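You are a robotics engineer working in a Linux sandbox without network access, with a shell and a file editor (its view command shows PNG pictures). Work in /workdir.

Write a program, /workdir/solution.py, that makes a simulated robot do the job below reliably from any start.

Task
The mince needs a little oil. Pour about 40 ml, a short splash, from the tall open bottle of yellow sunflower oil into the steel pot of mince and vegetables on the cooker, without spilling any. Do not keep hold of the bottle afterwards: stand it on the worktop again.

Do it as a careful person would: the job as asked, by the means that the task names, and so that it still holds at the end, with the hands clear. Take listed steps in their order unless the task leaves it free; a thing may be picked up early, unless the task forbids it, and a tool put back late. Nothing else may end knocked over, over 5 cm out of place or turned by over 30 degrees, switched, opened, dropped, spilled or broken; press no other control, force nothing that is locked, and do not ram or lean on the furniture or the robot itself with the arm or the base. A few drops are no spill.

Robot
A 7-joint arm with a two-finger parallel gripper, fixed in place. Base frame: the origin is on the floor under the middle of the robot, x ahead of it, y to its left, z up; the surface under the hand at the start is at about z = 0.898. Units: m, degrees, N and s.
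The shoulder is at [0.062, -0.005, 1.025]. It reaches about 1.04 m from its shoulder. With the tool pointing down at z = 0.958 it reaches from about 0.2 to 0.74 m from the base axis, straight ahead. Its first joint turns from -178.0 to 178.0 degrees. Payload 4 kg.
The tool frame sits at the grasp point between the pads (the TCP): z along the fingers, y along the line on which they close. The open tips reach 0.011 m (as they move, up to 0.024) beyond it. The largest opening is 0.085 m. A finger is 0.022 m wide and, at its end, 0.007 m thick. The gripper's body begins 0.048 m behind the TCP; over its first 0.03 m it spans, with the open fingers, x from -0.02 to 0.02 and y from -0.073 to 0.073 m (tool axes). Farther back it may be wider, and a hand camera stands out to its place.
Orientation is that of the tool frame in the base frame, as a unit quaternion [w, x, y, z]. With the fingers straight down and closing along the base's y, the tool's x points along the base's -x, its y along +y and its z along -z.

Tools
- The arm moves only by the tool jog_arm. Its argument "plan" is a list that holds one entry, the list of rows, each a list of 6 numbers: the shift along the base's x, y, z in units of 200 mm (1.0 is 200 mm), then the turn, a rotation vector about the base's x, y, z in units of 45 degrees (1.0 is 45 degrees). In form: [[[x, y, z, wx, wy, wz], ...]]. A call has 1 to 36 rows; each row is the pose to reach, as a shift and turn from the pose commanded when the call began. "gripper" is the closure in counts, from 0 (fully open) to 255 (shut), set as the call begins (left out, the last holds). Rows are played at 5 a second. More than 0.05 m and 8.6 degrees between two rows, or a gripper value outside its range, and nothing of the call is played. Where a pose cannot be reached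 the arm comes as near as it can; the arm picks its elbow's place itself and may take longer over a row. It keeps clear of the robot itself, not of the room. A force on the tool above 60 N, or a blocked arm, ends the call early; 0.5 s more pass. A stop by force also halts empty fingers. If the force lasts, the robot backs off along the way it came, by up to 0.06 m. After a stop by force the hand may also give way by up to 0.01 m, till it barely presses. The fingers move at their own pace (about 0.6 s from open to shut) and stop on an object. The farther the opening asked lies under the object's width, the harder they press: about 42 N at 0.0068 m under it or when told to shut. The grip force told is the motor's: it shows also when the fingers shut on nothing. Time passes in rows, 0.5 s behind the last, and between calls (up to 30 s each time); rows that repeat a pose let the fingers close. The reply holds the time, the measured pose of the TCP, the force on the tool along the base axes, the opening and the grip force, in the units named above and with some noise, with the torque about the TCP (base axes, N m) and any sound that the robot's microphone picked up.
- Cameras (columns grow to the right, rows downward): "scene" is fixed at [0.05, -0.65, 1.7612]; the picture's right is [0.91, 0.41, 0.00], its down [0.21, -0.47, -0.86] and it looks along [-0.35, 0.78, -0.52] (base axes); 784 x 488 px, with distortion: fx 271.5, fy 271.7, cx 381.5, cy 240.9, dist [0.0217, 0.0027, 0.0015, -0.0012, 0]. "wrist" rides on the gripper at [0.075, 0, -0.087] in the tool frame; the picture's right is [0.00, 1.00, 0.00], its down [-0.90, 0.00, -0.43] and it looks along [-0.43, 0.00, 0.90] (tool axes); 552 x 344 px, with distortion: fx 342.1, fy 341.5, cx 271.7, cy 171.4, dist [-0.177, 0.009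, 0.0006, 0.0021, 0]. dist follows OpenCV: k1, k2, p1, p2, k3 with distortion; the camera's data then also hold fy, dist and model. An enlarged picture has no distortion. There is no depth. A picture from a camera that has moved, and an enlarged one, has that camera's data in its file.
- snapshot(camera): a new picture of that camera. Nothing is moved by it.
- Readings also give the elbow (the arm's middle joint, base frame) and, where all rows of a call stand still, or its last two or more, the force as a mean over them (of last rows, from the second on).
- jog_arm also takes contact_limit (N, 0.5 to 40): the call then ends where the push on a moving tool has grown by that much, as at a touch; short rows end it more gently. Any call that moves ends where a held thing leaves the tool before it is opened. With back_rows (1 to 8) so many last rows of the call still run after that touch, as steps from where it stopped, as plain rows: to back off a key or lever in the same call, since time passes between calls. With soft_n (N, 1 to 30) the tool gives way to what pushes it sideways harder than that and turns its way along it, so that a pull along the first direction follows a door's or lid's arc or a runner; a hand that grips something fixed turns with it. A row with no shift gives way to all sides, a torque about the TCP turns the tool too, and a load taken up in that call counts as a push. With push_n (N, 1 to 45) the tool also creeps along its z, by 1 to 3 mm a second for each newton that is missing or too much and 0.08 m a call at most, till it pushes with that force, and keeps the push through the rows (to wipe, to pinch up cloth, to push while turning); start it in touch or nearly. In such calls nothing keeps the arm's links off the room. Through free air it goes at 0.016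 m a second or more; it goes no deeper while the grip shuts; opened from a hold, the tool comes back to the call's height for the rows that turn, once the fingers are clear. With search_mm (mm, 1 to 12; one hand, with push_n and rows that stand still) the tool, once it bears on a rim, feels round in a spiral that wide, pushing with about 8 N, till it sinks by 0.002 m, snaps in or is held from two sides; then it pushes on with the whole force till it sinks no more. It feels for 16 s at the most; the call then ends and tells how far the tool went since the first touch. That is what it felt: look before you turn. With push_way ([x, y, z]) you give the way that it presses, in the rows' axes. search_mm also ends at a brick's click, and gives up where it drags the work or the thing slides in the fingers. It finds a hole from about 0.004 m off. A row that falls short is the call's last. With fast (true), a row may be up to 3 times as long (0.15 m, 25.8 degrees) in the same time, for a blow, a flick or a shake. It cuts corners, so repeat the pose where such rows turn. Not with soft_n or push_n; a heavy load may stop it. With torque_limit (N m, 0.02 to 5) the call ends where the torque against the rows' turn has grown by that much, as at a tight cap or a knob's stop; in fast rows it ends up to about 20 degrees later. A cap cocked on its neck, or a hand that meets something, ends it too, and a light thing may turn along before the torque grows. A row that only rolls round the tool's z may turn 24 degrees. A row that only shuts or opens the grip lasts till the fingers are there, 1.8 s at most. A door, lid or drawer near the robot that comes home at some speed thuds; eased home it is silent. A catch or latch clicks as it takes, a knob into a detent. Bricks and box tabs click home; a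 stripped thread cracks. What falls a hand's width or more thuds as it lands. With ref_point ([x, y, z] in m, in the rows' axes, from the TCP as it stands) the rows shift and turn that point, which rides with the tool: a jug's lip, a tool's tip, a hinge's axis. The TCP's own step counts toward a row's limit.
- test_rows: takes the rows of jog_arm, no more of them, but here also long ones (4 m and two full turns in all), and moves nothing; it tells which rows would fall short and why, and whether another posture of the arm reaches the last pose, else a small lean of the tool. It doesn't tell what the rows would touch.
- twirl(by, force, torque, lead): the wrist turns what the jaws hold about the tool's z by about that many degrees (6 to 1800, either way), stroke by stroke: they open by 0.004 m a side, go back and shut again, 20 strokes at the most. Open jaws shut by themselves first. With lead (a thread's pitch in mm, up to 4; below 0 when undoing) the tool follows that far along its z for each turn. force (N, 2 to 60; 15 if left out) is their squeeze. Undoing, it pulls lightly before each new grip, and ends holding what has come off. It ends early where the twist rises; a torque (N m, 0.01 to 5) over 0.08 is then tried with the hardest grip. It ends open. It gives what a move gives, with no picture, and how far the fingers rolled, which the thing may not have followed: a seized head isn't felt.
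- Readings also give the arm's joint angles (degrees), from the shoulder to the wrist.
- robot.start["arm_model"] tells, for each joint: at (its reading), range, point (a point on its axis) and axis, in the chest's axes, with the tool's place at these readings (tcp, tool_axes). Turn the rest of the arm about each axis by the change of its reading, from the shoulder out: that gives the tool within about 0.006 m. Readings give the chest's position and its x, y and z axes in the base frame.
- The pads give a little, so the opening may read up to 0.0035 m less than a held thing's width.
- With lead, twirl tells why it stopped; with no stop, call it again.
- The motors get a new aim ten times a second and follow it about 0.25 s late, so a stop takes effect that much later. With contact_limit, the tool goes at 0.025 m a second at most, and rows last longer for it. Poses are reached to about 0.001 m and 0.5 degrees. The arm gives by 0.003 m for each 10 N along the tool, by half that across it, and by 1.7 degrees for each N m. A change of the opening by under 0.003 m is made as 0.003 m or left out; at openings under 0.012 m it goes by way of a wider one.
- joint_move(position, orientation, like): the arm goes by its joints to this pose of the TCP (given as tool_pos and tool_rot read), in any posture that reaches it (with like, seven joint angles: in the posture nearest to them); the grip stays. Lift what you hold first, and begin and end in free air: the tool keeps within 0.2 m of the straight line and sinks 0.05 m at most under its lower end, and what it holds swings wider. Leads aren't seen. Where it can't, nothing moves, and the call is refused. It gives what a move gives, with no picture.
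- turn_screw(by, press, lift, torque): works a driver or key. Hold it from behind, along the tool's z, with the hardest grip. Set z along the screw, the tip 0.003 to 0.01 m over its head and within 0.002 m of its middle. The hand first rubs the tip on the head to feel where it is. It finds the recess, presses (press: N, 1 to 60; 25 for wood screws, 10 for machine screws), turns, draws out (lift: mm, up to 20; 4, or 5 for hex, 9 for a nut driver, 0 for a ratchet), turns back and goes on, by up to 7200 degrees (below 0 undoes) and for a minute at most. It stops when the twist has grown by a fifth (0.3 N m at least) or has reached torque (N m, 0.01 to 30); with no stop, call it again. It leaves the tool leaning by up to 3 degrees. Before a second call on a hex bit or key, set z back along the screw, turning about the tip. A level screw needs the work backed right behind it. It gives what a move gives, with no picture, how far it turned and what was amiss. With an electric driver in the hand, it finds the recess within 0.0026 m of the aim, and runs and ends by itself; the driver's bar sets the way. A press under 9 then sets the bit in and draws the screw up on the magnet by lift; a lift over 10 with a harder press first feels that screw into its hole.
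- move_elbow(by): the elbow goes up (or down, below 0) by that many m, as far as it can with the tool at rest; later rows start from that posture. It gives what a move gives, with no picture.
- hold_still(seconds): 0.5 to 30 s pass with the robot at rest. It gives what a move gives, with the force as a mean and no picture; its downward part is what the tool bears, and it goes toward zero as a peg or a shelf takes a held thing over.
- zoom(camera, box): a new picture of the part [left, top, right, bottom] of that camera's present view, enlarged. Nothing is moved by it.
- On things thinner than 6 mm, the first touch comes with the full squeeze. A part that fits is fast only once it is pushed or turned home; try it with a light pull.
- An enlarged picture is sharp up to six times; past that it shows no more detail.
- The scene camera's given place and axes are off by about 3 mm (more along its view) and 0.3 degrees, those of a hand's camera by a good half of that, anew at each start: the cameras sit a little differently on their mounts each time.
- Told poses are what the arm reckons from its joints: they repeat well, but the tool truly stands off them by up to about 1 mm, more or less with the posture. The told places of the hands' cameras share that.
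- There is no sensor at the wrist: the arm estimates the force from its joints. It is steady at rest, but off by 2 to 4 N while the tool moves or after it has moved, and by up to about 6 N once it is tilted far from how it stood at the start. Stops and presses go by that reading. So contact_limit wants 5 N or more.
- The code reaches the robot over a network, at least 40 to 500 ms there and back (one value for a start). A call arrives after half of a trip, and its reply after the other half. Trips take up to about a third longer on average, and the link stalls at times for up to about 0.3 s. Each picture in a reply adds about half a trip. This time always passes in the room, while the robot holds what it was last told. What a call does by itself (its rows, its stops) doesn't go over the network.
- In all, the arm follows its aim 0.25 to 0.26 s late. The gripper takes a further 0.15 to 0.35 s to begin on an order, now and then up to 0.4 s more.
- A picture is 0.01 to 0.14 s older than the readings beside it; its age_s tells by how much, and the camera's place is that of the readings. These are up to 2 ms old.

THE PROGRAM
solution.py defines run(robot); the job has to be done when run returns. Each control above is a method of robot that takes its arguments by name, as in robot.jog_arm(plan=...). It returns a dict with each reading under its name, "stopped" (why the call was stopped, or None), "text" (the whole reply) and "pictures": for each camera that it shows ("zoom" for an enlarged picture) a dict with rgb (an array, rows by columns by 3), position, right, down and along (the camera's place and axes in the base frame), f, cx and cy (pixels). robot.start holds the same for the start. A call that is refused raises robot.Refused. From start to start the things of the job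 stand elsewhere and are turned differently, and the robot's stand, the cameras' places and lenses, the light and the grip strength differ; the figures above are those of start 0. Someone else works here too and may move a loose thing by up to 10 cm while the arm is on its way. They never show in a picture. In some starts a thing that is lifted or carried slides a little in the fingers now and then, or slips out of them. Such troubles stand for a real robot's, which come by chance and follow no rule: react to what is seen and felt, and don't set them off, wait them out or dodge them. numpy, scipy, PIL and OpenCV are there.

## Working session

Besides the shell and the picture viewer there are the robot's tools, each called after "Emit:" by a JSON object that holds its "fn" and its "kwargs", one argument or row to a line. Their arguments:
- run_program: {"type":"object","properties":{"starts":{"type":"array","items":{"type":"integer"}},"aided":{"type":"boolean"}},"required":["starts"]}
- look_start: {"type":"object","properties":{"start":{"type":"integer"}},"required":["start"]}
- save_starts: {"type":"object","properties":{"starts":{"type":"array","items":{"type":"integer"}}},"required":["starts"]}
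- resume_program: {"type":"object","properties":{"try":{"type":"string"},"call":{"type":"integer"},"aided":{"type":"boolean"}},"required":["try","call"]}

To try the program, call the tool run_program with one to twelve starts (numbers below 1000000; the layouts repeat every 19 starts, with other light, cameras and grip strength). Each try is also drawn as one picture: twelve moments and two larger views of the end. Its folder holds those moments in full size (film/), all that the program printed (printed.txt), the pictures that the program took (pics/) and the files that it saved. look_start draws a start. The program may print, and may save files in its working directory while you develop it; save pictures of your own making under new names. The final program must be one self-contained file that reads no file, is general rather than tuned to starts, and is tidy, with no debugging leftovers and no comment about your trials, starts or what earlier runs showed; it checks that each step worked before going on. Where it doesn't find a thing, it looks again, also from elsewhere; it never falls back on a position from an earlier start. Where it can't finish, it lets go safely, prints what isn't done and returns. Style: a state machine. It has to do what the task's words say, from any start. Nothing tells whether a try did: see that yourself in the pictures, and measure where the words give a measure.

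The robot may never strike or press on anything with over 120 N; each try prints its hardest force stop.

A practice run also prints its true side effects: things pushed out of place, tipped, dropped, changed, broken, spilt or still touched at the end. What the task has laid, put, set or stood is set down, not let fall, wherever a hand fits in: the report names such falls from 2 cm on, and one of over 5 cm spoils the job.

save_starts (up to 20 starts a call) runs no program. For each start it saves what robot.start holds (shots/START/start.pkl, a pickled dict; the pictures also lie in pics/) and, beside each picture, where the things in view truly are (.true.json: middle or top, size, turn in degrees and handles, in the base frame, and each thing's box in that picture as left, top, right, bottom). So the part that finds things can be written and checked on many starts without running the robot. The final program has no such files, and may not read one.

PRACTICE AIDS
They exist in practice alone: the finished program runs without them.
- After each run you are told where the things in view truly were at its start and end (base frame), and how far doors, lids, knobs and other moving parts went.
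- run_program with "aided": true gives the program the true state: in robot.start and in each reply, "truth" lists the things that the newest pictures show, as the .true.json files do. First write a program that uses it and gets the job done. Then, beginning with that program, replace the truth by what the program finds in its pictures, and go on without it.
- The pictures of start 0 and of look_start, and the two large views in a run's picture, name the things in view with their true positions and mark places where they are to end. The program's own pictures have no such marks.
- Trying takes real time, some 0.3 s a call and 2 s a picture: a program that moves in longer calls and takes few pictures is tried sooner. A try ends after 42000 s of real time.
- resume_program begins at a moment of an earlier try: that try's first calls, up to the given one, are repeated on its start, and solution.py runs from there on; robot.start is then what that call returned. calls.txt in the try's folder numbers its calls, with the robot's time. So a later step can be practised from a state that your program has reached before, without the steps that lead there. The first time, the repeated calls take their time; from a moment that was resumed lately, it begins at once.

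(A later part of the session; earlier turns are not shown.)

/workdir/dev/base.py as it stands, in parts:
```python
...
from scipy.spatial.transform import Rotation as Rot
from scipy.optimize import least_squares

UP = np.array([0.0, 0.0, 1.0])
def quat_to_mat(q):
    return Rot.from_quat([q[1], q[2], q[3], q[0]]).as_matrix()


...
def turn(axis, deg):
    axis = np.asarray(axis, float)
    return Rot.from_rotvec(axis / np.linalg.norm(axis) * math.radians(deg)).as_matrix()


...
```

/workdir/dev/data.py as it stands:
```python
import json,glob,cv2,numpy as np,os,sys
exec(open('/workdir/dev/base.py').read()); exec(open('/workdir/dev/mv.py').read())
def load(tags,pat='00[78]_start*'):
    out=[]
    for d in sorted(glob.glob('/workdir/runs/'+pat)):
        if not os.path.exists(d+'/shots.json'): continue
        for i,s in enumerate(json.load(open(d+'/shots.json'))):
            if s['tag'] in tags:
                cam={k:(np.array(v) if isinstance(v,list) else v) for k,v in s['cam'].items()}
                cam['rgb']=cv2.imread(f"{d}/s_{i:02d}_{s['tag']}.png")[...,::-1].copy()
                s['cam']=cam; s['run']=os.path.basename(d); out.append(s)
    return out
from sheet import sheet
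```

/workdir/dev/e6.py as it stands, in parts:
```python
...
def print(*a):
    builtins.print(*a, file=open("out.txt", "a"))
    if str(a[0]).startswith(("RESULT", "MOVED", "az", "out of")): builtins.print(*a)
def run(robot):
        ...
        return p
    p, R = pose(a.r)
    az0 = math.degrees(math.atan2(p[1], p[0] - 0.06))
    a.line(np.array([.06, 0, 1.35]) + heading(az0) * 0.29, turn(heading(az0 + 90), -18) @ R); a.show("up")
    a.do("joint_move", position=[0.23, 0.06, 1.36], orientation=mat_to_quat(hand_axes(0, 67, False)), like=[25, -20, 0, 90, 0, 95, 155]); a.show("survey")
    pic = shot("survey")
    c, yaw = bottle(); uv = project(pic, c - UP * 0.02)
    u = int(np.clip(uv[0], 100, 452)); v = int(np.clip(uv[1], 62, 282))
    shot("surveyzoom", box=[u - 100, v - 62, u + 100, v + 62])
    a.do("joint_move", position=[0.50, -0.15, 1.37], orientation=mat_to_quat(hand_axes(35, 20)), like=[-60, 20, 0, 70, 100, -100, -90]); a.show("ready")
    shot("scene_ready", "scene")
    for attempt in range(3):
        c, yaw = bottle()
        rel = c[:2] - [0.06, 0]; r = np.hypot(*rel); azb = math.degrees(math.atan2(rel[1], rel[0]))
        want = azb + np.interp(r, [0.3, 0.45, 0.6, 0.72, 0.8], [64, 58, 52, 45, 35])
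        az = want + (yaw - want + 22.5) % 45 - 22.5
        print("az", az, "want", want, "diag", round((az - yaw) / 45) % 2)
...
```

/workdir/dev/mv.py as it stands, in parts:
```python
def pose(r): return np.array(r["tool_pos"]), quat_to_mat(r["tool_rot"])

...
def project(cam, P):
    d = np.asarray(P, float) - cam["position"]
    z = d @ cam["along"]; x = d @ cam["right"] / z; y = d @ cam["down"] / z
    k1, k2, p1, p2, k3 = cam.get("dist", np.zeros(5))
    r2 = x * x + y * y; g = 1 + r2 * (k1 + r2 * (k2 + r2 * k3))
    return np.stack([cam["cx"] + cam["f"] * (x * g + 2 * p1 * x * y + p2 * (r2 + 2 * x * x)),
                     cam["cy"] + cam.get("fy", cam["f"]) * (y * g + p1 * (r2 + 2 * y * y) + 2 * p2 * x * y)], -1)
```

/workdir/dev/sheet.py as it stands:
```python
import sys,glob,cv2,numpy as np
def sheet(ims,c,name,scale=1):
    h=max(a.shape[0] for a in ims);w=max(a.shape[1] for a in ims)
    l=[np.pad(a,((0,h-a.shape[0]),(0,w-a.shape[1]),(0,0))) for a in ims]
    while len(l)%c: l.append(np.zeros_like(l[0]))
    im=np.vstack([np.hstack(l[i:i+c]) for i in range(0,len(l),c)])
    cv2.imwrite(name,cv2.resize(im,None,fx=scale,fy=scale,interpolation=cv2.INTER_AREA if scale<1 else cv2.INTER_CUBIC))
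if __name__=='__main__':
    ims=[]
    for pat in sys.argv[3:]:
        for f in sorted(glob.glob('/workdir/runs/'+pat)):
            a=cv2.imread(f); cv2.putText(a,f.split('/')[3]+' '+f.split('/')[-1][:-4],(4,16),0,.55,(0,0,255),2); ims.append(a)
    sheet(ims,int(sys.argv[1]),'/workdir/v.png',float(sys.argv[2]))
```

View /workdir/v.png

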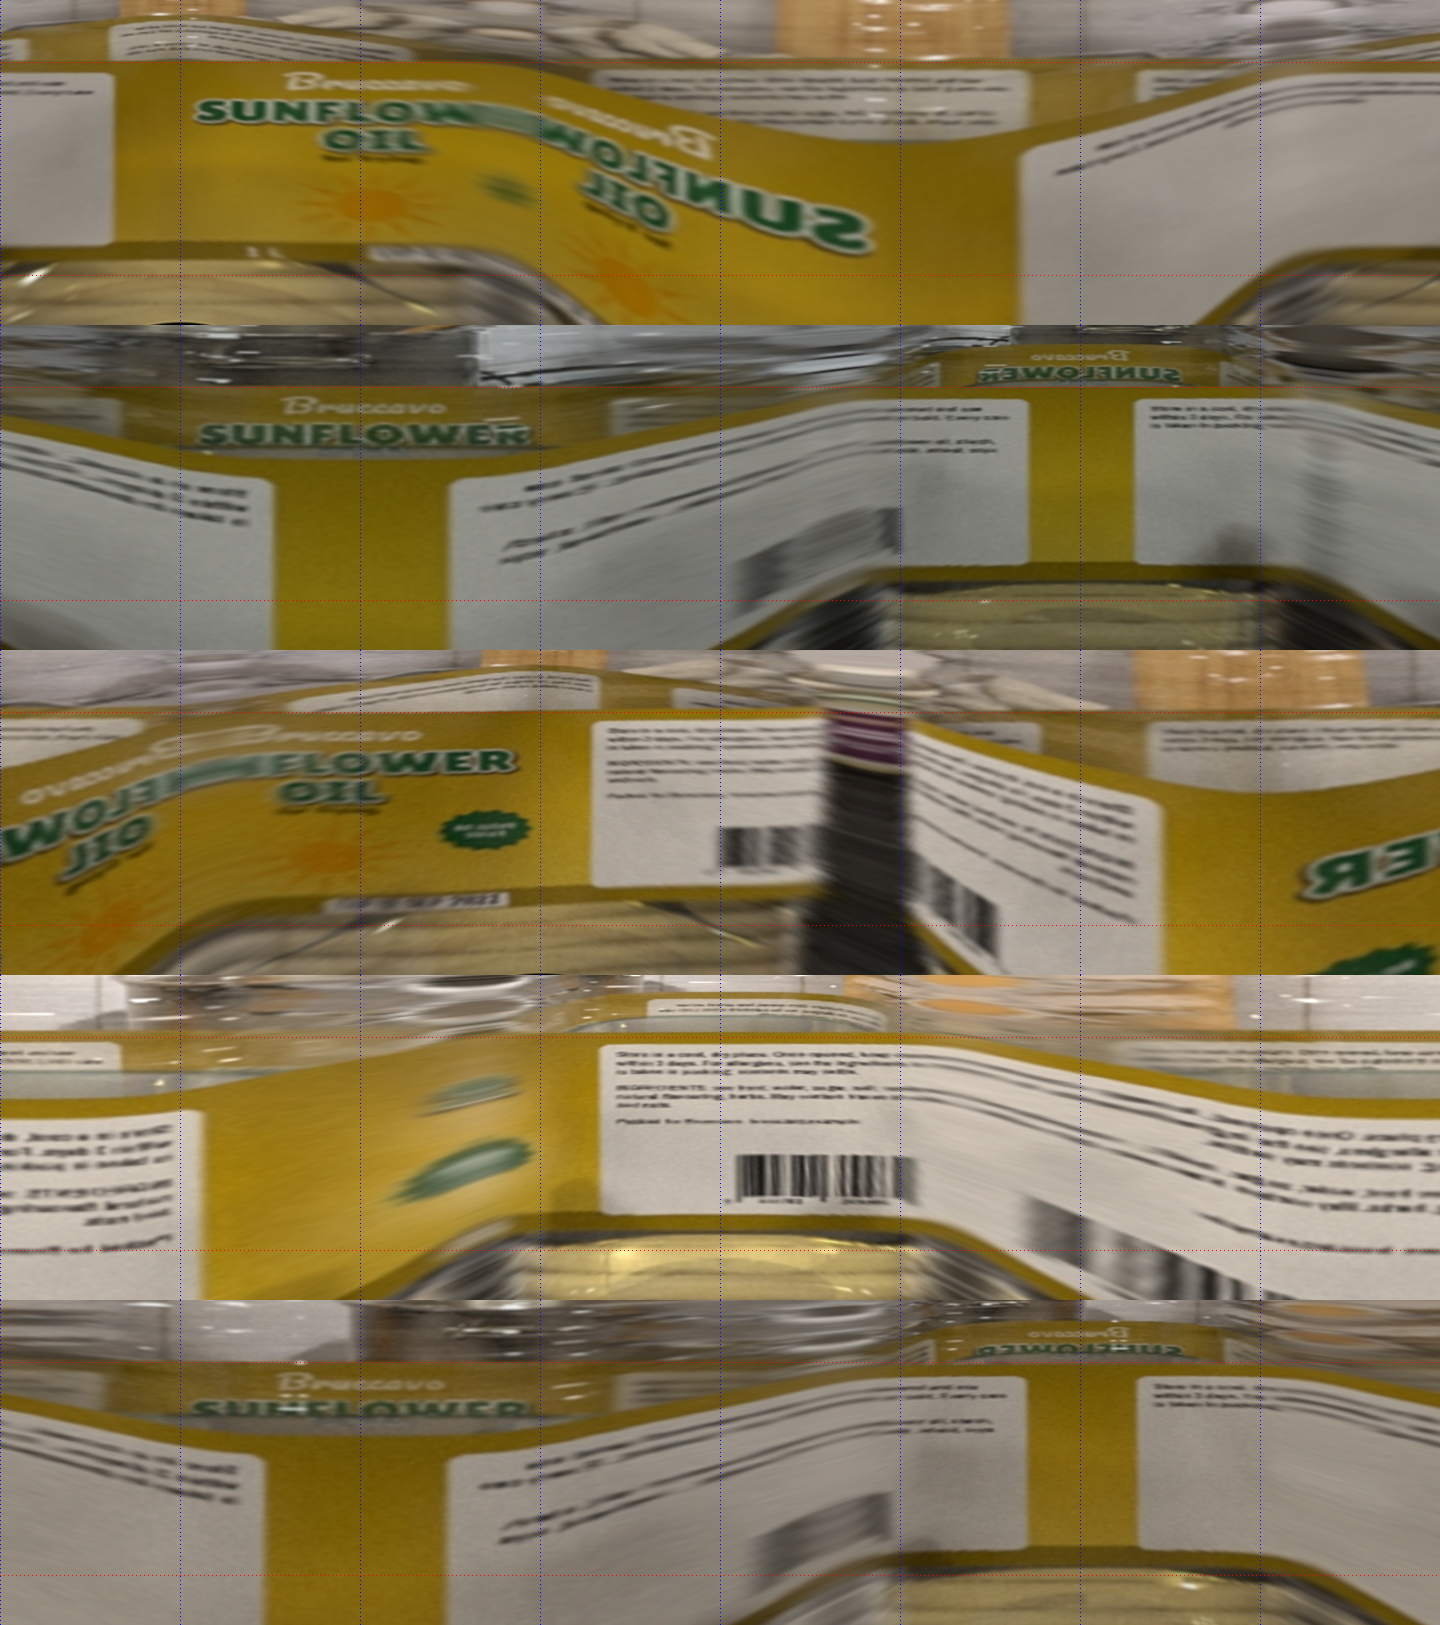

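```bash
cd /workdir/dev; cat > u2.py <<'EOF'
from data import *
def ring(phi,a,n):
    c,s=np.cos(phi),np.sin(phi); r=a/(np.abs(c)**n+np.abs(s)**n)**(1/n)
    return np.stack([r*c,r*s],-1)
for tag in('survey','standoff'):
  for s in load([tag],'008*'):
    b=s['bottle']; phi=np.arange(-180,180,2.); h=np.arange(.068,.126,.002)
    xy=ring(np.radians(phi),.0395,3.2)@turn(UP,b['yaw']-90)[:2,:2].T
    face=(xy@(s['cam']['position'][:2]-b['centre'][:2]))/np.linalg.norm(xy,axis=1)/np.linalg.norm(s['cam']['position'][:2]-b['centre'][:2])>.6
    xy=xy+b['centre'][:2]
    P=np.concatenate([np.broadcast_to(xy,(len(h),)+xy.shape),np.broadcast_to((.92+h)[:,None,None],(len(h),len(phi),1))],-1)
    uv=project(s['cam'],P).astype(np.float32)
    im=cv2.remap(s['cam']['rgb'],uv[...,0],uv[...,1],cv2.INTER_LINEAR)
    w=(abs(phi)>64)&(abs(phi)<162); y=(abs(phi)<56)|(abs(phi)>170)
    f=lambda m: np.median(im[:,m].reshape(-1,3),0) if m.any() else None
    print(tag,s['run'],'Y',f(y&face),'W',f(w&face),'p90',np.percentile(s['cam']['rgb'].reshape(-1,3),90,axis=0))
EOF
python3 u2.py; python3 sheet.py 4 .75 '008_start[0-5]/s_0[78]_*.png' '008_start[0-5]/s_11_*.png'  '008_start1[024]/s_11_*.png' '008_start[689]/s_11_*.png'
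```

```text
survey 008_start0 Y [162.5 132.5  38.5] W [162.5 154.  145. ] p90 [169. 158. 150.]
survey 008_start1 Y [101.  84.  30.] W [121. 119. 112.] p90 [133. 131. 125.]
survey 008_start10 Y [144. 119.  30.] W [125. 116. 108.] p90 [171. 160. 153.]
survey 008_start12 Y [160. 124.  37.] W [226. 210. 191.] p90 [204. 190. 177.]
survey 008_start14 Y [180. 161. 114.] W [142. 134. 122.] p90 [167. 155. 144.]
survey 008_start2 Y [91.  76.  22.5] W [146. 144. 136.] p90 [155. 150. 144.]
survey 008_start3 Y [157. 123.  26.] W [154.  142.  128.5] p90 [159. 144. 132.]
survey 008_start4 Y [132. 115.  28.] W [128. 124. 118.] p90 [167. 160. 155.]
survey 008_start5 Y [126.  99.  25.] W [199.  181.5 163. ] p90 [192. 173. 158.]
survey 008_start6 Y [133. 109.  53.] W [157. 148. 142.] p90 [175. 162. 157.]
survey 008_start8 Y [170. 140.  28.] W [133.  125.5 116. ] p90 [168. 159. 150.]
survey 008_start9 Y [202. 162.  35.] W [204. 192. 182.] p90 [223. 207. 198.]
standoff 008_start0 Y [150. 116.  24.] W [153. 145. 136.] p90 [189. 180. 174.]
standoff 008_start1 Y [132. 111.  15.] W [144. 143. 136.] p90 [156. 157. 153.]
standoff 008_start10 Y [122.  93.  21.] W [161. 152. 142.] p90 [172.3 163.  158. ]
standoff 008_start12 Y [189. 154.  42.] W [208. 197. 183.] p90 [247. 236. 227.]
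standoff 008_start14 Y [145. 114.  18.] W [158. 149. 137.] p90 [196. 190. 182.]
standoff 008_start2 Y [121.  99.  16.] W [119. 117. 110.] p90 [162. 161. 157.]
standoff 008_start3 Y [136. 103.  21.] W None p90 [177. 163. 149.]
standoff 008_start4 Y [148.  119.5  29. ] W [178. 175. 167.] p90 [195. 192. 187.]
standoff 008_start5 Y [162. 122.   7.] W [169. 154. 139.] p90 [212. 194. 179.]
standoff 008_start6 Y [134. 107.  19.] W [145. 137. 131.] p90 [167. 157. 153.]
standoff 008_start8 Y [128. 100.  14.] W [154. 146. 134.] p90 [174. 166. 158.]
standoff 008_start9 Y [149. 118.  25.] W None p90 [208. 193. 184.]
```

View /workdir/v.png

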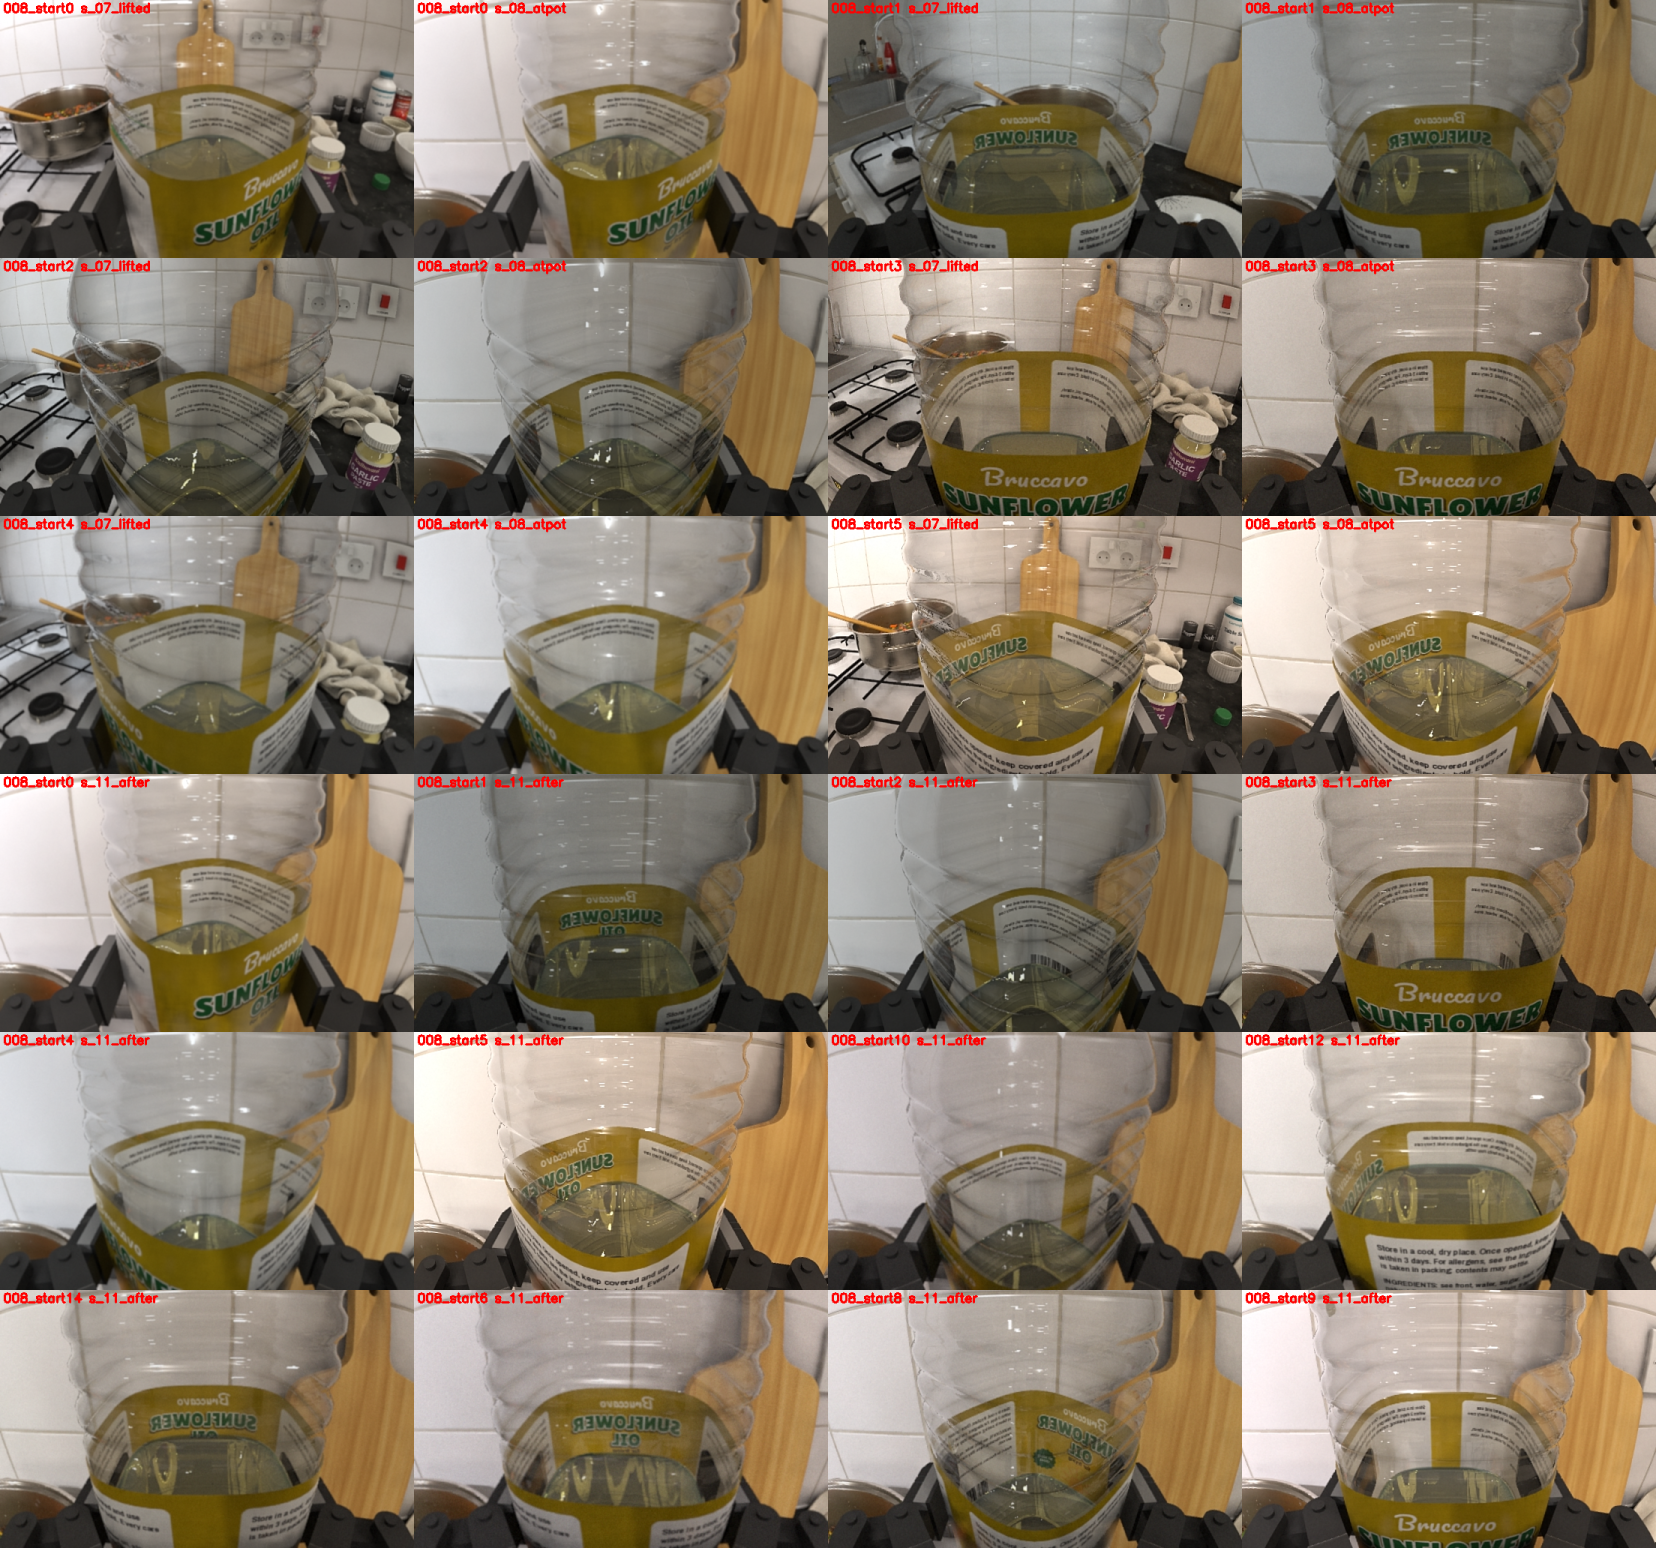

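```bash
cd /workdir/dev; cat > vis.py <<'EOF'

WORKTOP_Z = 0.92
HALF_WIDTH = 0.0395
SQUARENESS = 3.2
LABEL_LOW, LABEL_TOP = 0.057, 0.135
PANEL_LOW, PANEL_TOP = 0.0635, 0.130
PANEL_FROM, PANEL_TO = 60.0, 166.5


class Picture:
    """A camera picture with its projection and a few colour maps."""

    def __init__(self, data):
        self.data = data
        self.position = np.asarray(data["position"], float)
        self.axes = np.array([data["right"], data["down"], data["along"]], float)
        rgb = np.asarray(data["rgb"], np.float32)
        self.height, self.width = rgb.shape[:2]
        high, low = rgb.max(2), rgb.min(2)
        grey = (high - low < 0.25 * high) & (high > 60) & (high < 245)
        if grey.sum() > 200:
            cast = rgb[grey].mean(0)
            rgb = rgb * (cast.mean() / cast)
        self.rgb = cv2.GaussianBlur(rgb, (0, 0), 0.7)
        red, green, blue = cv2.split(self.rgb)
        self.bright = (red + green + blue) / 3
        self.chroma = np.minimum(red, green) - blue
        self.saturation = self.chroma / (np.maximum(red, green) + 10)

    def project(self, points):
        """Pixels of base-frame points; points behind or far beside the camera land outside the picture."""
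        local = (np.asarray(points, float) - self.position) @ self.axes.T
        depth = np.maximum(local[..., 2], 1e-3)
        x, y = local[..., 0] / depth, local[..., 1] / depth
        k1, k2, p1, p2, k3 = self.data.get("dist", np.zeros(5))
        r2 = x * x + y * y
        near = np.minimum(r2, 1.8)
        gain = 1 + near * (k1 + near * (k2 + near * k3))
        u = x * gain + 2 * p1 * x * y + p2 * (r2 + 2 * x * x)
        v = y * gain + p1 * (r2 + 2 * y * y) + 2 * p2 * x * y
        f = self.data["f"]
        return np.stack([self.data["cx"] + f * u, self.data["cy"] + self.data.get("fy", f) * v], -1)

    def inside(self, pixels, margin=1):
        return ((pixels >= margin) & (pixels <= np.array([self.width, self.height]) - 1 - margin)).all(-1)

    @staticmethod
    def sample(layer, pixels):
        return map_coordinates(layer, [pixels[..., 1], pixels[..., 0]], order=1, mode="nearest")


def wall(angle, height):
    """Points on the bottle's wall in its own frame: origin at the foot, x through the label's front."""
    angle, height = np.broadcast_arrays(np.radians(angle), height)
    c, s = np.cos(angle), np.sin(angle)
    radius = HALF_WIDTH / (np.abs(c) ** SQUARENESS + np.abs(s) ** SQUARENESS) ** (1 / SQUARENESS)
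    return np.stack([radius * c, radius * s, height], -1)


def wall_normal(points):
    normal = np.sign(points) * np.abs(points / HALF_WIDTH) ** (SQUARENESS - 1) * [1, 1, 0]
    return normal / np.linalg.norm(normal, axis=-1, keepdims=True)


def on_panel(angle):
    angle = np.abs((np.asarray(angle) + 180) % 360 - 180)
    return (angle > PANEL_FROM) & (angle < PANEL_TO)


def facing(points, eye):
    ray = eye - points
    return (wall_normal(points) * ray).sum(-1) / np.linalg.norm(ray * [1, 1, 0], axis=-1)


def seen_inside(points, eye, margin=0.002):
    """Whether the line of sight to points on the far wall clears the label's near top edge."""
    share = (LABEL_TOP + margin - points[..., 2]) / np.maximum(eye[2] - points[..., 2], 1e-6)
    crossing = points + share[..., None] * (eye - points)
    within = (np.abs(crossing[..., :2] / HALF_WIDTH) ** SQUARENESS).sum(-1) < 1
    return (facing(points, eye) < -0.3) & (within | (points[..., 2] >= LABEL_TOP))


def label_edges(eye, oil_level):
    """Visible edges of the label's yellow: points, a point further along each edge, one on its yellow side."""
    ring = np.arange(-180.0, 180.0, 4.0)
    panel = ring[on_panel(ring - 4) & on_panel(ring + 4)]
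    side = np.arange(PANEL_LOW + 0.004, PANEL_TOP - 0.003, 0.003)
    parts = [(ring, LABEL_TOP, 0, -1), (ring, LABEL_LOW, 0, 1), (panel, PANEL_TOP, 0, 1), (panel, PANEL_LOW, 0, -1)]
    parts += [(a, side, s, 0) for a, s in ((PANEL_FROM, -1), (PANEL_TO, 1), (-PANEL_FROM, 1), (-PANEL_TO, -1))]
    rows = np.vstack([np.column_stack(np.broadcast_arrays(*part)) for part in parts])
    points = wall(rows[:, 0], rows[:, 1])
    rows = rows[(facing(points, eye) > 0.3) | (seen_inside(points, eye) & (points[:, 2] > oil_level + 0.002))]
    fine = np.arange(-180.0, 180.0, 0.5)
    front = facing(wall(fine, 0.0), eye) > 0
    for i in np.flatnonzero(front != np.roll(front, 1)):
        if not on_panel(fine[i]):
            rows = np.vstack([rows, np.column_stack(np.broadcast_arrays(fine[i], side, 20 if front[i] else -20, 0))])
    angle, height, across, up = rows.T
    return (wall(angle, height), wall(angle + np.abs(up), height + 0.001 * (up == 0)),
            wall(angle + across, height + 0.001 * up))


class Pose:
    """Where the bottle is: the middle of its foot and its axes."""

    def __init__(self, foot, axes):
        self.foot, self.axes = np.asarray(foot, float), axes

    def place(self, points):
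        return points @ self.axes.T + self.foot

    def local(self, points):
        return (points - self.foot) @ self.axes

    def changed(self, step):
        """Shifted by step[:3] (m) and turned by step[3:] (degrees) about the middle of the label."""
        middle = UP * (LABEL_LOW + LABEL_TOP) / 2
        axes = Rot.from_rotvec(np.radians(step[3:])).as_matrix() @ self.axes
        return Pose(self.place(middle) + step[:3] - axes @ middle, axes)

    @property
    def yaw(self):
        return math.degrees(math.atan2(self.axes[1, 0], self.axes[0, 0]))

    @property
    def lean(self):
        return math.degrees(math.acos(min(1.0, self.axes[2, 2])))


def match_edges(picture, pose, reach, oil_level):
    """Looks across each model edge for the rise in yellow: model points, edge pixels, normals, strengths."""
    points, along, yellow = label_edges(pose.local(picture.position), oil_level)
    pixels = picture.project(pose.place(points))
    tangent = picture.project(pose.place(along)) - pixels
    normal = tangent[:, ::-1] * [1, -1] / (np.linalg.norm(tangent, axis=1, keepdims=True) + 1e-9)
    normal *= np.sign(((picture.project(pose.place(yellow)) - pixels) * normal).sum(1))[:, None]
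    keep = picture.inside(pixels, 3)
    points, pixels, normal = points[keep], pixels[keep], normal[keep]
    offsets = np.arange(-reach - 1.5, reach + 1.6, 0.5)
    probes = pixels[:, None] + offsets[:, None] * normal[:, None]
    profile = sum(picture.sample(picture.chroma, probes + shift * normal[:, None, ::-1] * [1, -1])
                  for shift in (-1, 0, 1)) / 3
    rise = profile[:, 4:] - profile[:, :-4]
    offsets = offsets[2:-2]
    best = 1 + np.argmax((rise * np.exp(-0.5 * (offsets / reach) ** 2))[:, 1:-1], 1)
    before, peak, after = (rise[np.arange(len(best)), best + k] for k in (-1, 0, 1))
    shift = offsets[best] + 0.25 * np.clip((after - before) / np.maximum(2 * peak - before - after, 1e-3), -2, 2)
    return points, pixels + shift[:, None] * normal, normal, peak


def fit_label(picture, guess, spread, reaches=(8, 5, 3, 2, 2), oil_level=0.11):
    """Refines the bottle's pose on the label's edges. Returns it with the share of edges that agree."""
    step = np.zeros(6)
    for reach in reaches:
        points, found, normal, strength = match_edges(picture, guess.changed(step), reach, oil_level)
        if len(points) < 20:
            return guess, 0.0
        weight = np.sqrt(np.clip(strength / 20, 0, 1))

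        def misses(step):
            return ((picture.project(guess.changed(step).place(points)) - found) * normal).sum(1)

        def residuals(step):
            miss = misses(step)
            return np.r_[weight * miss / (1 + (miss / (0.3 * reach)) ** 2) ** 0.35, step / spread]

        step = least_squares(residuals, step, x_scale=[1e-3] * 3 + [1] * 3, method="lm", max_nfev=60).x
    return guess.changed(step), float(np.mean((np.abs(misses(step)) < 1.2) & (strength > 6)))
EOF
sed -i 's/^from scipy.optimize import least_squares/from scipy.optimize import least_squares\nfrom scipy.ndimage import map_coordinates/' base.py
cat >> data.py <<'EOF'
exec(open('/workdir/dev/vis.py').read())
def true_pose(s):
    b=s['bottle']; return Pose([*b['centre'][:2],b['centre'][2]-.1365],turn(UP,b['yaw']-90))
def draw(pic,pose,oil=.11,z=2):
    im=cv2.resize(pic.data['rgb'][...,::-1],None,fx=z,fy=z,interpolation=cv2.INTER_CUBIC)
    P=label_edges(pose.local(pic.position),oil)[0]
    for u,v in (pic.project(pose.place(P))+.5)*z-.5:
        if abs(u)<5000 and abs(v)<5000: cv2.circle(im,(int(u*16),int(v*16)),20,(0,0,255),-1,cv2.LINE_AA,4)
    return im
EOF
cat > u3.py <<'EOF'
from data import *
ims=[]
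for s in load(['standoff','near'],'008*'):
    pic=Picture(s['cam']); t=true_pose(s); t0=time.time()
    p,q=fit_label(pic,t,np.array([.01,.01,.003,.3,.3,10]))
    R=quat_to_mat(s['rot']); d=(p.foot-t.foot)@R*1000
    print(s['run'],s['tag'],'q %.2f'%q,'d tool',d.round(1),'dyaw %.1f lean %.2f'%((p.yaw-t.yaw+180)%360-180,p.lean),'%.2fs'%(time.time()-t0))
    if s['tag']=='near': ims.append(draw(pic,p)[100:,280:830])
sheet(ims[:6],3,'/workdir/v.png',1)
EOF
python3 u3.py
```

```text
008_start0 standoff q 0.91 d tool [ 4.  -0.3 -3.7] dyaw -0.6 lean 0.44 0.05s
008_start0 near q 0.81 d tool [ 3.1 -0.3 -3. ] dyaw -0.8 lean 0.40 0.09s
008_start1 standoff q 0.99 d tool [1.4 0.4 0.5] dyaw 0.3 lean 0.22 0.07s
008_start1 near q 0.96 d tool [ 0.8 -0.2  1.2] dyaw 0.8 lean 0.28 0.07s
008_start10 standoff q 0.89 d tool [ 3.9 -3.  -2.5] dyaw 0.7 lean 0.39 0.04s
008_start10 near q 0.79 d tool [ 2.6 -2.5 -1.5] dyaw 0.8 lean 0.38 0.06s
008_start12 standoff q 0.95 d tool [ 4.8  0.1 -2.5] dyaw -0.0 lean 0.31 0.04s
008_start12 near q 0.91 d tool [ 3.8  0.4 -1.9] dyaw 0.1 lean 0.28 0.05s
008_start14 standoff q 0.97 d tool [ 2.2  0.3 -4. ] dyaw 0.3 lean 0.20 0.06s
008_start14 near q 0.92 d tool [ 1.5  0.5 -3.6] dyaw 0.0 lean 0.15 0.05s
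008_start2 standoff q 0.89 d tool [ 0.4 -1.  -2.7] dyaw -0.0 lean 0.16 0.04s
008_start2 near q 0.83 d tool [-0.5 -0.5 -2. ] dyaw -0.2 lean 0.09 0.05s
008_start3 standoff q 0.90 d tool [ 2.6  1.2 -0.2] dyaw -0.5 lean 0.36 0.03s
008_start3 near q 0.87 d tool [1.9 1.  0.8] dyaw -0.8 lean 0.37 0.04s
008_start4 standoff q 0.89 d tool [ 5.  -0.1 -6. ] dyaw 1.0 lean 0.38 0.05s
008_start4 near q 0.74 d tool [ 3.7 -0.2 -5.1] dyaw 1.0 lean 0.45 0.05s
008_start5 standoff q 0.91 d tool [ 1.3 -1.4 -3.7] dyaw 0.8 lean 0.41 0.04s
008_start5 near q 0.87 d tool [ 0.4 -0.9 -2.7] dyaw 1.0 lean 0.45 0.05s
008_start6 standoff q 0.97 d tool [ 5.3  1.2 -4. ] dyaw 0.0 lean 0.33 0.06s
008_start6 near q 0.81 d tool [ 4.8  0.8 -4.1] dyaw -0.0 lean 0.16 0.08s
008_start8 standoff q 0.92 d tool [ 1.6  0.5 -0.1] dyaw -0.6 lean 0.22 0.06s
008_start8 near q 0.83 d tool [0.4 0.6 1. ] dyaw -0.8 lean 0.25 0.05s
008_start9 standoff q 0.89 d tool [1.9 0.9 0.5] dyaw 0.1 lean 0.35 0.03s
008_start9 near q 0.86 d tool [1.2 0.3 1. ] dyaw -0.7 lean 0.31 0.03s
```

View /workdir/v.png

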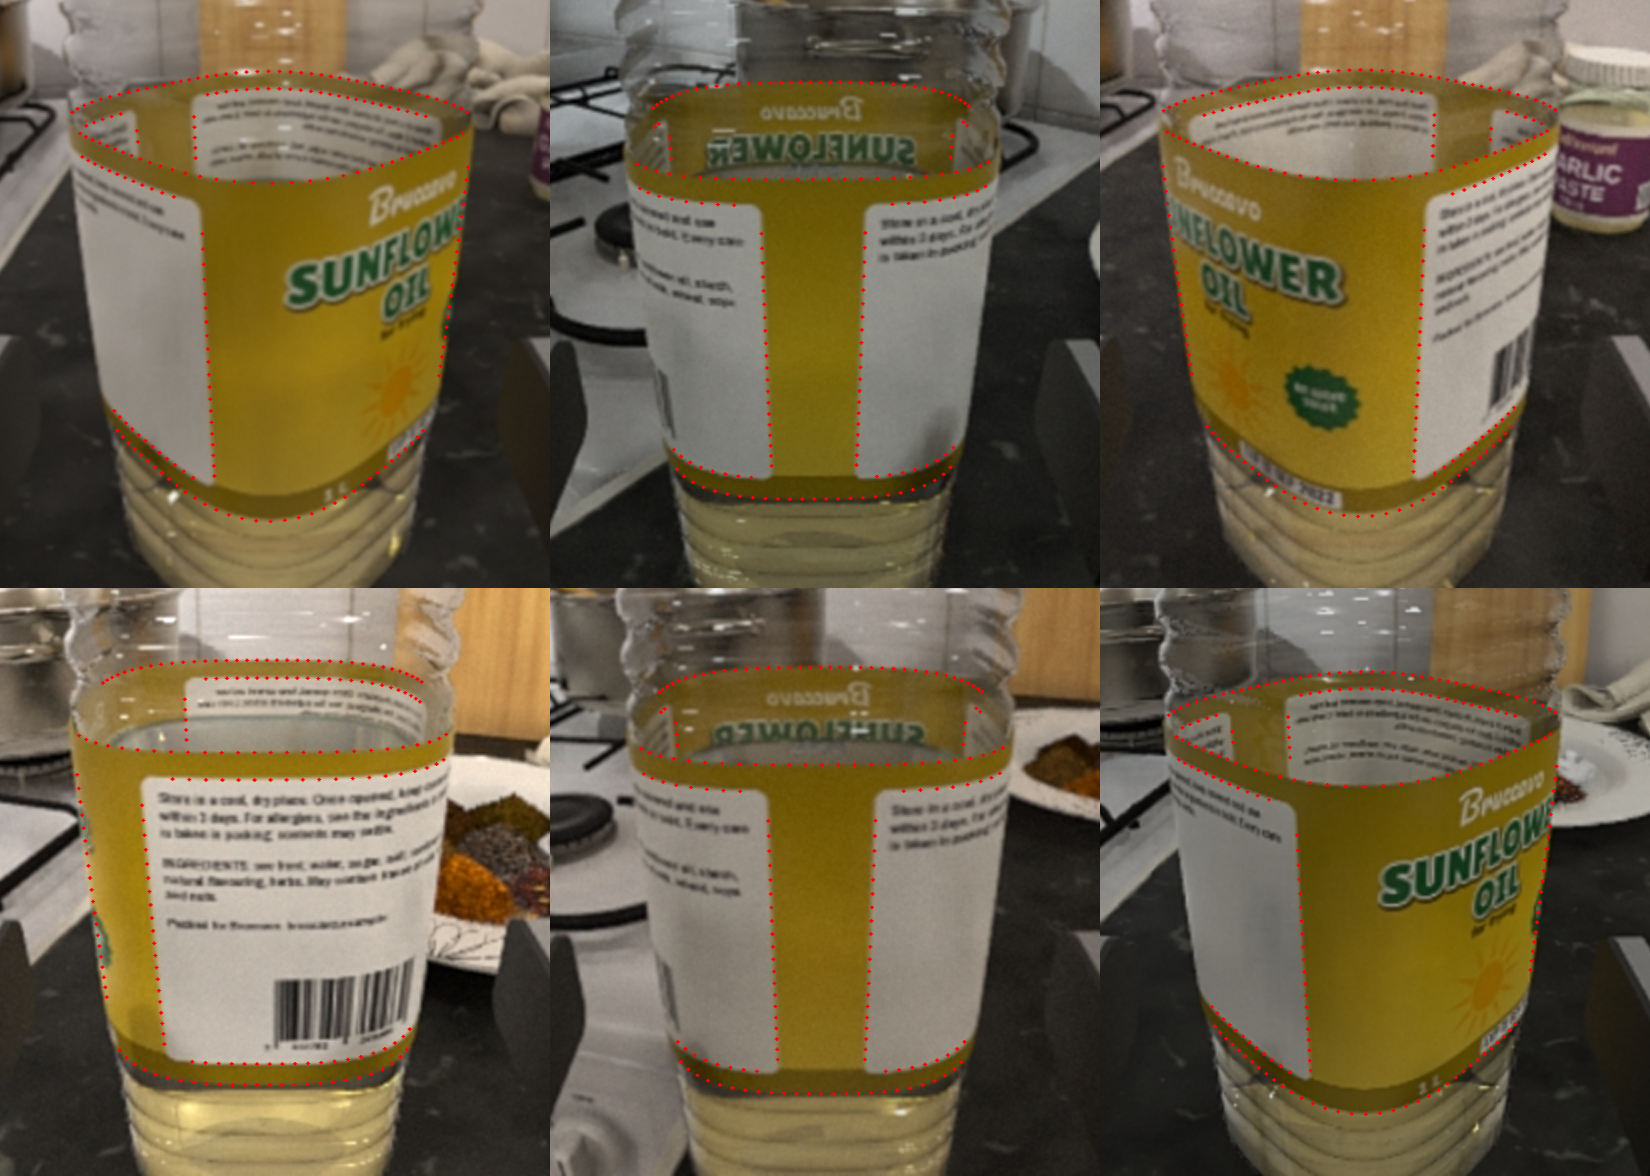

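```bash
cd /workdir/dev; cat > u4.py <<'EOF'
from data import *
import data
from scipy.sparse import lil_matrix
G=data.__dict__
names=['HALF_WIDTH','SQUARENESS','LABEL_LOW','LABEL_TOP','PANEL_LOW','PANEL_TOP','PANEL_FROM','PANEL_TO']
S=load(['standoff','near','surveyzoom'],'008*'); runs=sorted({s['run'] for s in S})
for it in range(2):
    g0=np.array([G[n] for n in names]); obs=[]
    for s in S:
        pic=Picture(s['cam']); t=true_pose(s)
        p,q=fit_label(pic,t,np.array([.01,.01,.003,.3,.3,10]))
        P,f,n,st=match_edges(pic,p,3 if s['tag']=='surveyzoom' else 2,.115); k=st>12
        P,f,n=P[k],f[k],n[k]; ang=np.degrees(np.arctan2(P[:,1],P[:,0])); h=P[:,2]
        th=np.stack([np.isclose(h,g0[i],atol=1e-7) for i in(2,3,4,5)],1)*1.; ta=np.stack([np.isclose(abs(ang),g0[i],atol=1e-4)*np.sign(ang)*(th.sum(1)==0) for i in(6,7)],1)
        obs.append((s,pic,t,ang,h,th,ta,f,n))
    def res(x):
        g=g0+x[:8]*[.001,1,.001,.001,.001,.001,1,1]; G['HALF_WIDTH'],G['SQUARENESS']=g[:2]; out=[]
        X=x[8:].reshape(-1,9)
        for s,pic,t,ang,h,th,ta,f,n in obs:
            c=X[runs.index(s['run'])]; R=quat_to_mat(s['rot'])
            P=t.changed(np.r_[c[6:8]*.001,0,0,0,c[8]]).place(wall(ang+ta@(g-g0)[6:8],h+th@(g-g0)[2:6]))
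            P=(P-pic.position-R@c[:3]*.001)@Rot.from_rotvec(R@np.radians(c[3:6])).as_matrix()+pic.position
            out.append(((pic.project(P)-f)*n).sum(1)*(.3 if s['tag']=='surveyzoom' else 1))
        out=np.concatenate(out); out=out/(1+(out/.7)**2)**.35
        return np.r_[out,(X/[1.7,1.7,1.7,.17,.17,.17,.4,.4,.3]).ravel()*2]
    r=least_squares(res,np.zeros(8+9*len(runs)),diff_step=None,max_nfev=12)
    g=g0+r.x[:8]*[.001,1,.001,.001,.001,.001,1,1]
    for n_,v in zip(names,g): G[n_]=v
    print(dict(zip(names,g.round(5))),np.std(r.fun))
np.set_printoptions(suppress=True,linewidth=150); print(r.x[8:].reshape(-1,9).round(2))
EOF
time python3 u4.py
```

```text
{'HALF_WIDTH': np.float64(0.0405), 'SQUARENESS': np.float64(3.19172), 'LABEL_LOW': np.float64(0.05803), 'LABEL_TOP': np.float64(0.13625), 'PANEL_LOW': np.float64(0.06361), 'PANEL_TOP': np.float64(0.13165), 'PANEL_FROM': np.float64(60.52786), 'PANEL_TO': np.float64(167.04749)} 0.31895756234689043
{'HALF_WIDTH': np.float64(0.04049), 'SQUARENESS': np.float64(3.19386), 'LABEL_LOW': np.float64(0.05805), 'LABEL_TOP': np.float64(0.13626), 'PANEL_LOW': np.float64(0.0636), 'PANEL_TOP': np.float64(0.13166), 'PANEL_FROM': np.float64(60.53858), 'PANEL_TO': np.float64(167.04545)} 0.32111547909254046
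[[-0.73 -0.06  0.93  0.12 -0.07 -0.07 -0.13  0.08 -0.12]
 [ 0.91  0.36 -2.52  0.07  0.06  0.1   0.14  0.33  0.28]
 [-0.07  1.77 -0.75 -0.11 -0.1  -0.08 -0.11  0.3   0.08]
 [-1.98  0.02  0.06 -0.01  0.04 -0.05  0.26  0.22  0.06]
 [ 0.27 -0.11  1.44 -0.13  0.01  0.1   0.14 -0.38  0.04]
 [ 2.28  0.2  -0.83 -0.08  0.14 -0.01  0.14  0.13  0.14]
 [ 0.22 -1.35 -2.15 -0.   -0.06 -0.07  0.01 -0.05 -0.04]
 [-0.66 -0.46  2.47 -0.12 -0.33 -0.08 -0.19 -0.49  0.21]
 [ 1.93 -0.36  0.52 -0.15 -0.11 -0.28 -0.26 -0.28  0.1 ]
 [-2.84 -0.73  2.26  0.06  0.03  0.11  0.1   0.1  -0.1 ]
 [ 2.12 -0.51 -2.92 -0.05 -0.16  0.01  0.08  0.12  0.02]
 [ 0.92 -0.76 -2.38  0.03 -0.07 -0.05  0.05  0.02 -0.01]]
real	0m19.662s
user	0m24.075s
sys	0m0.250s
```

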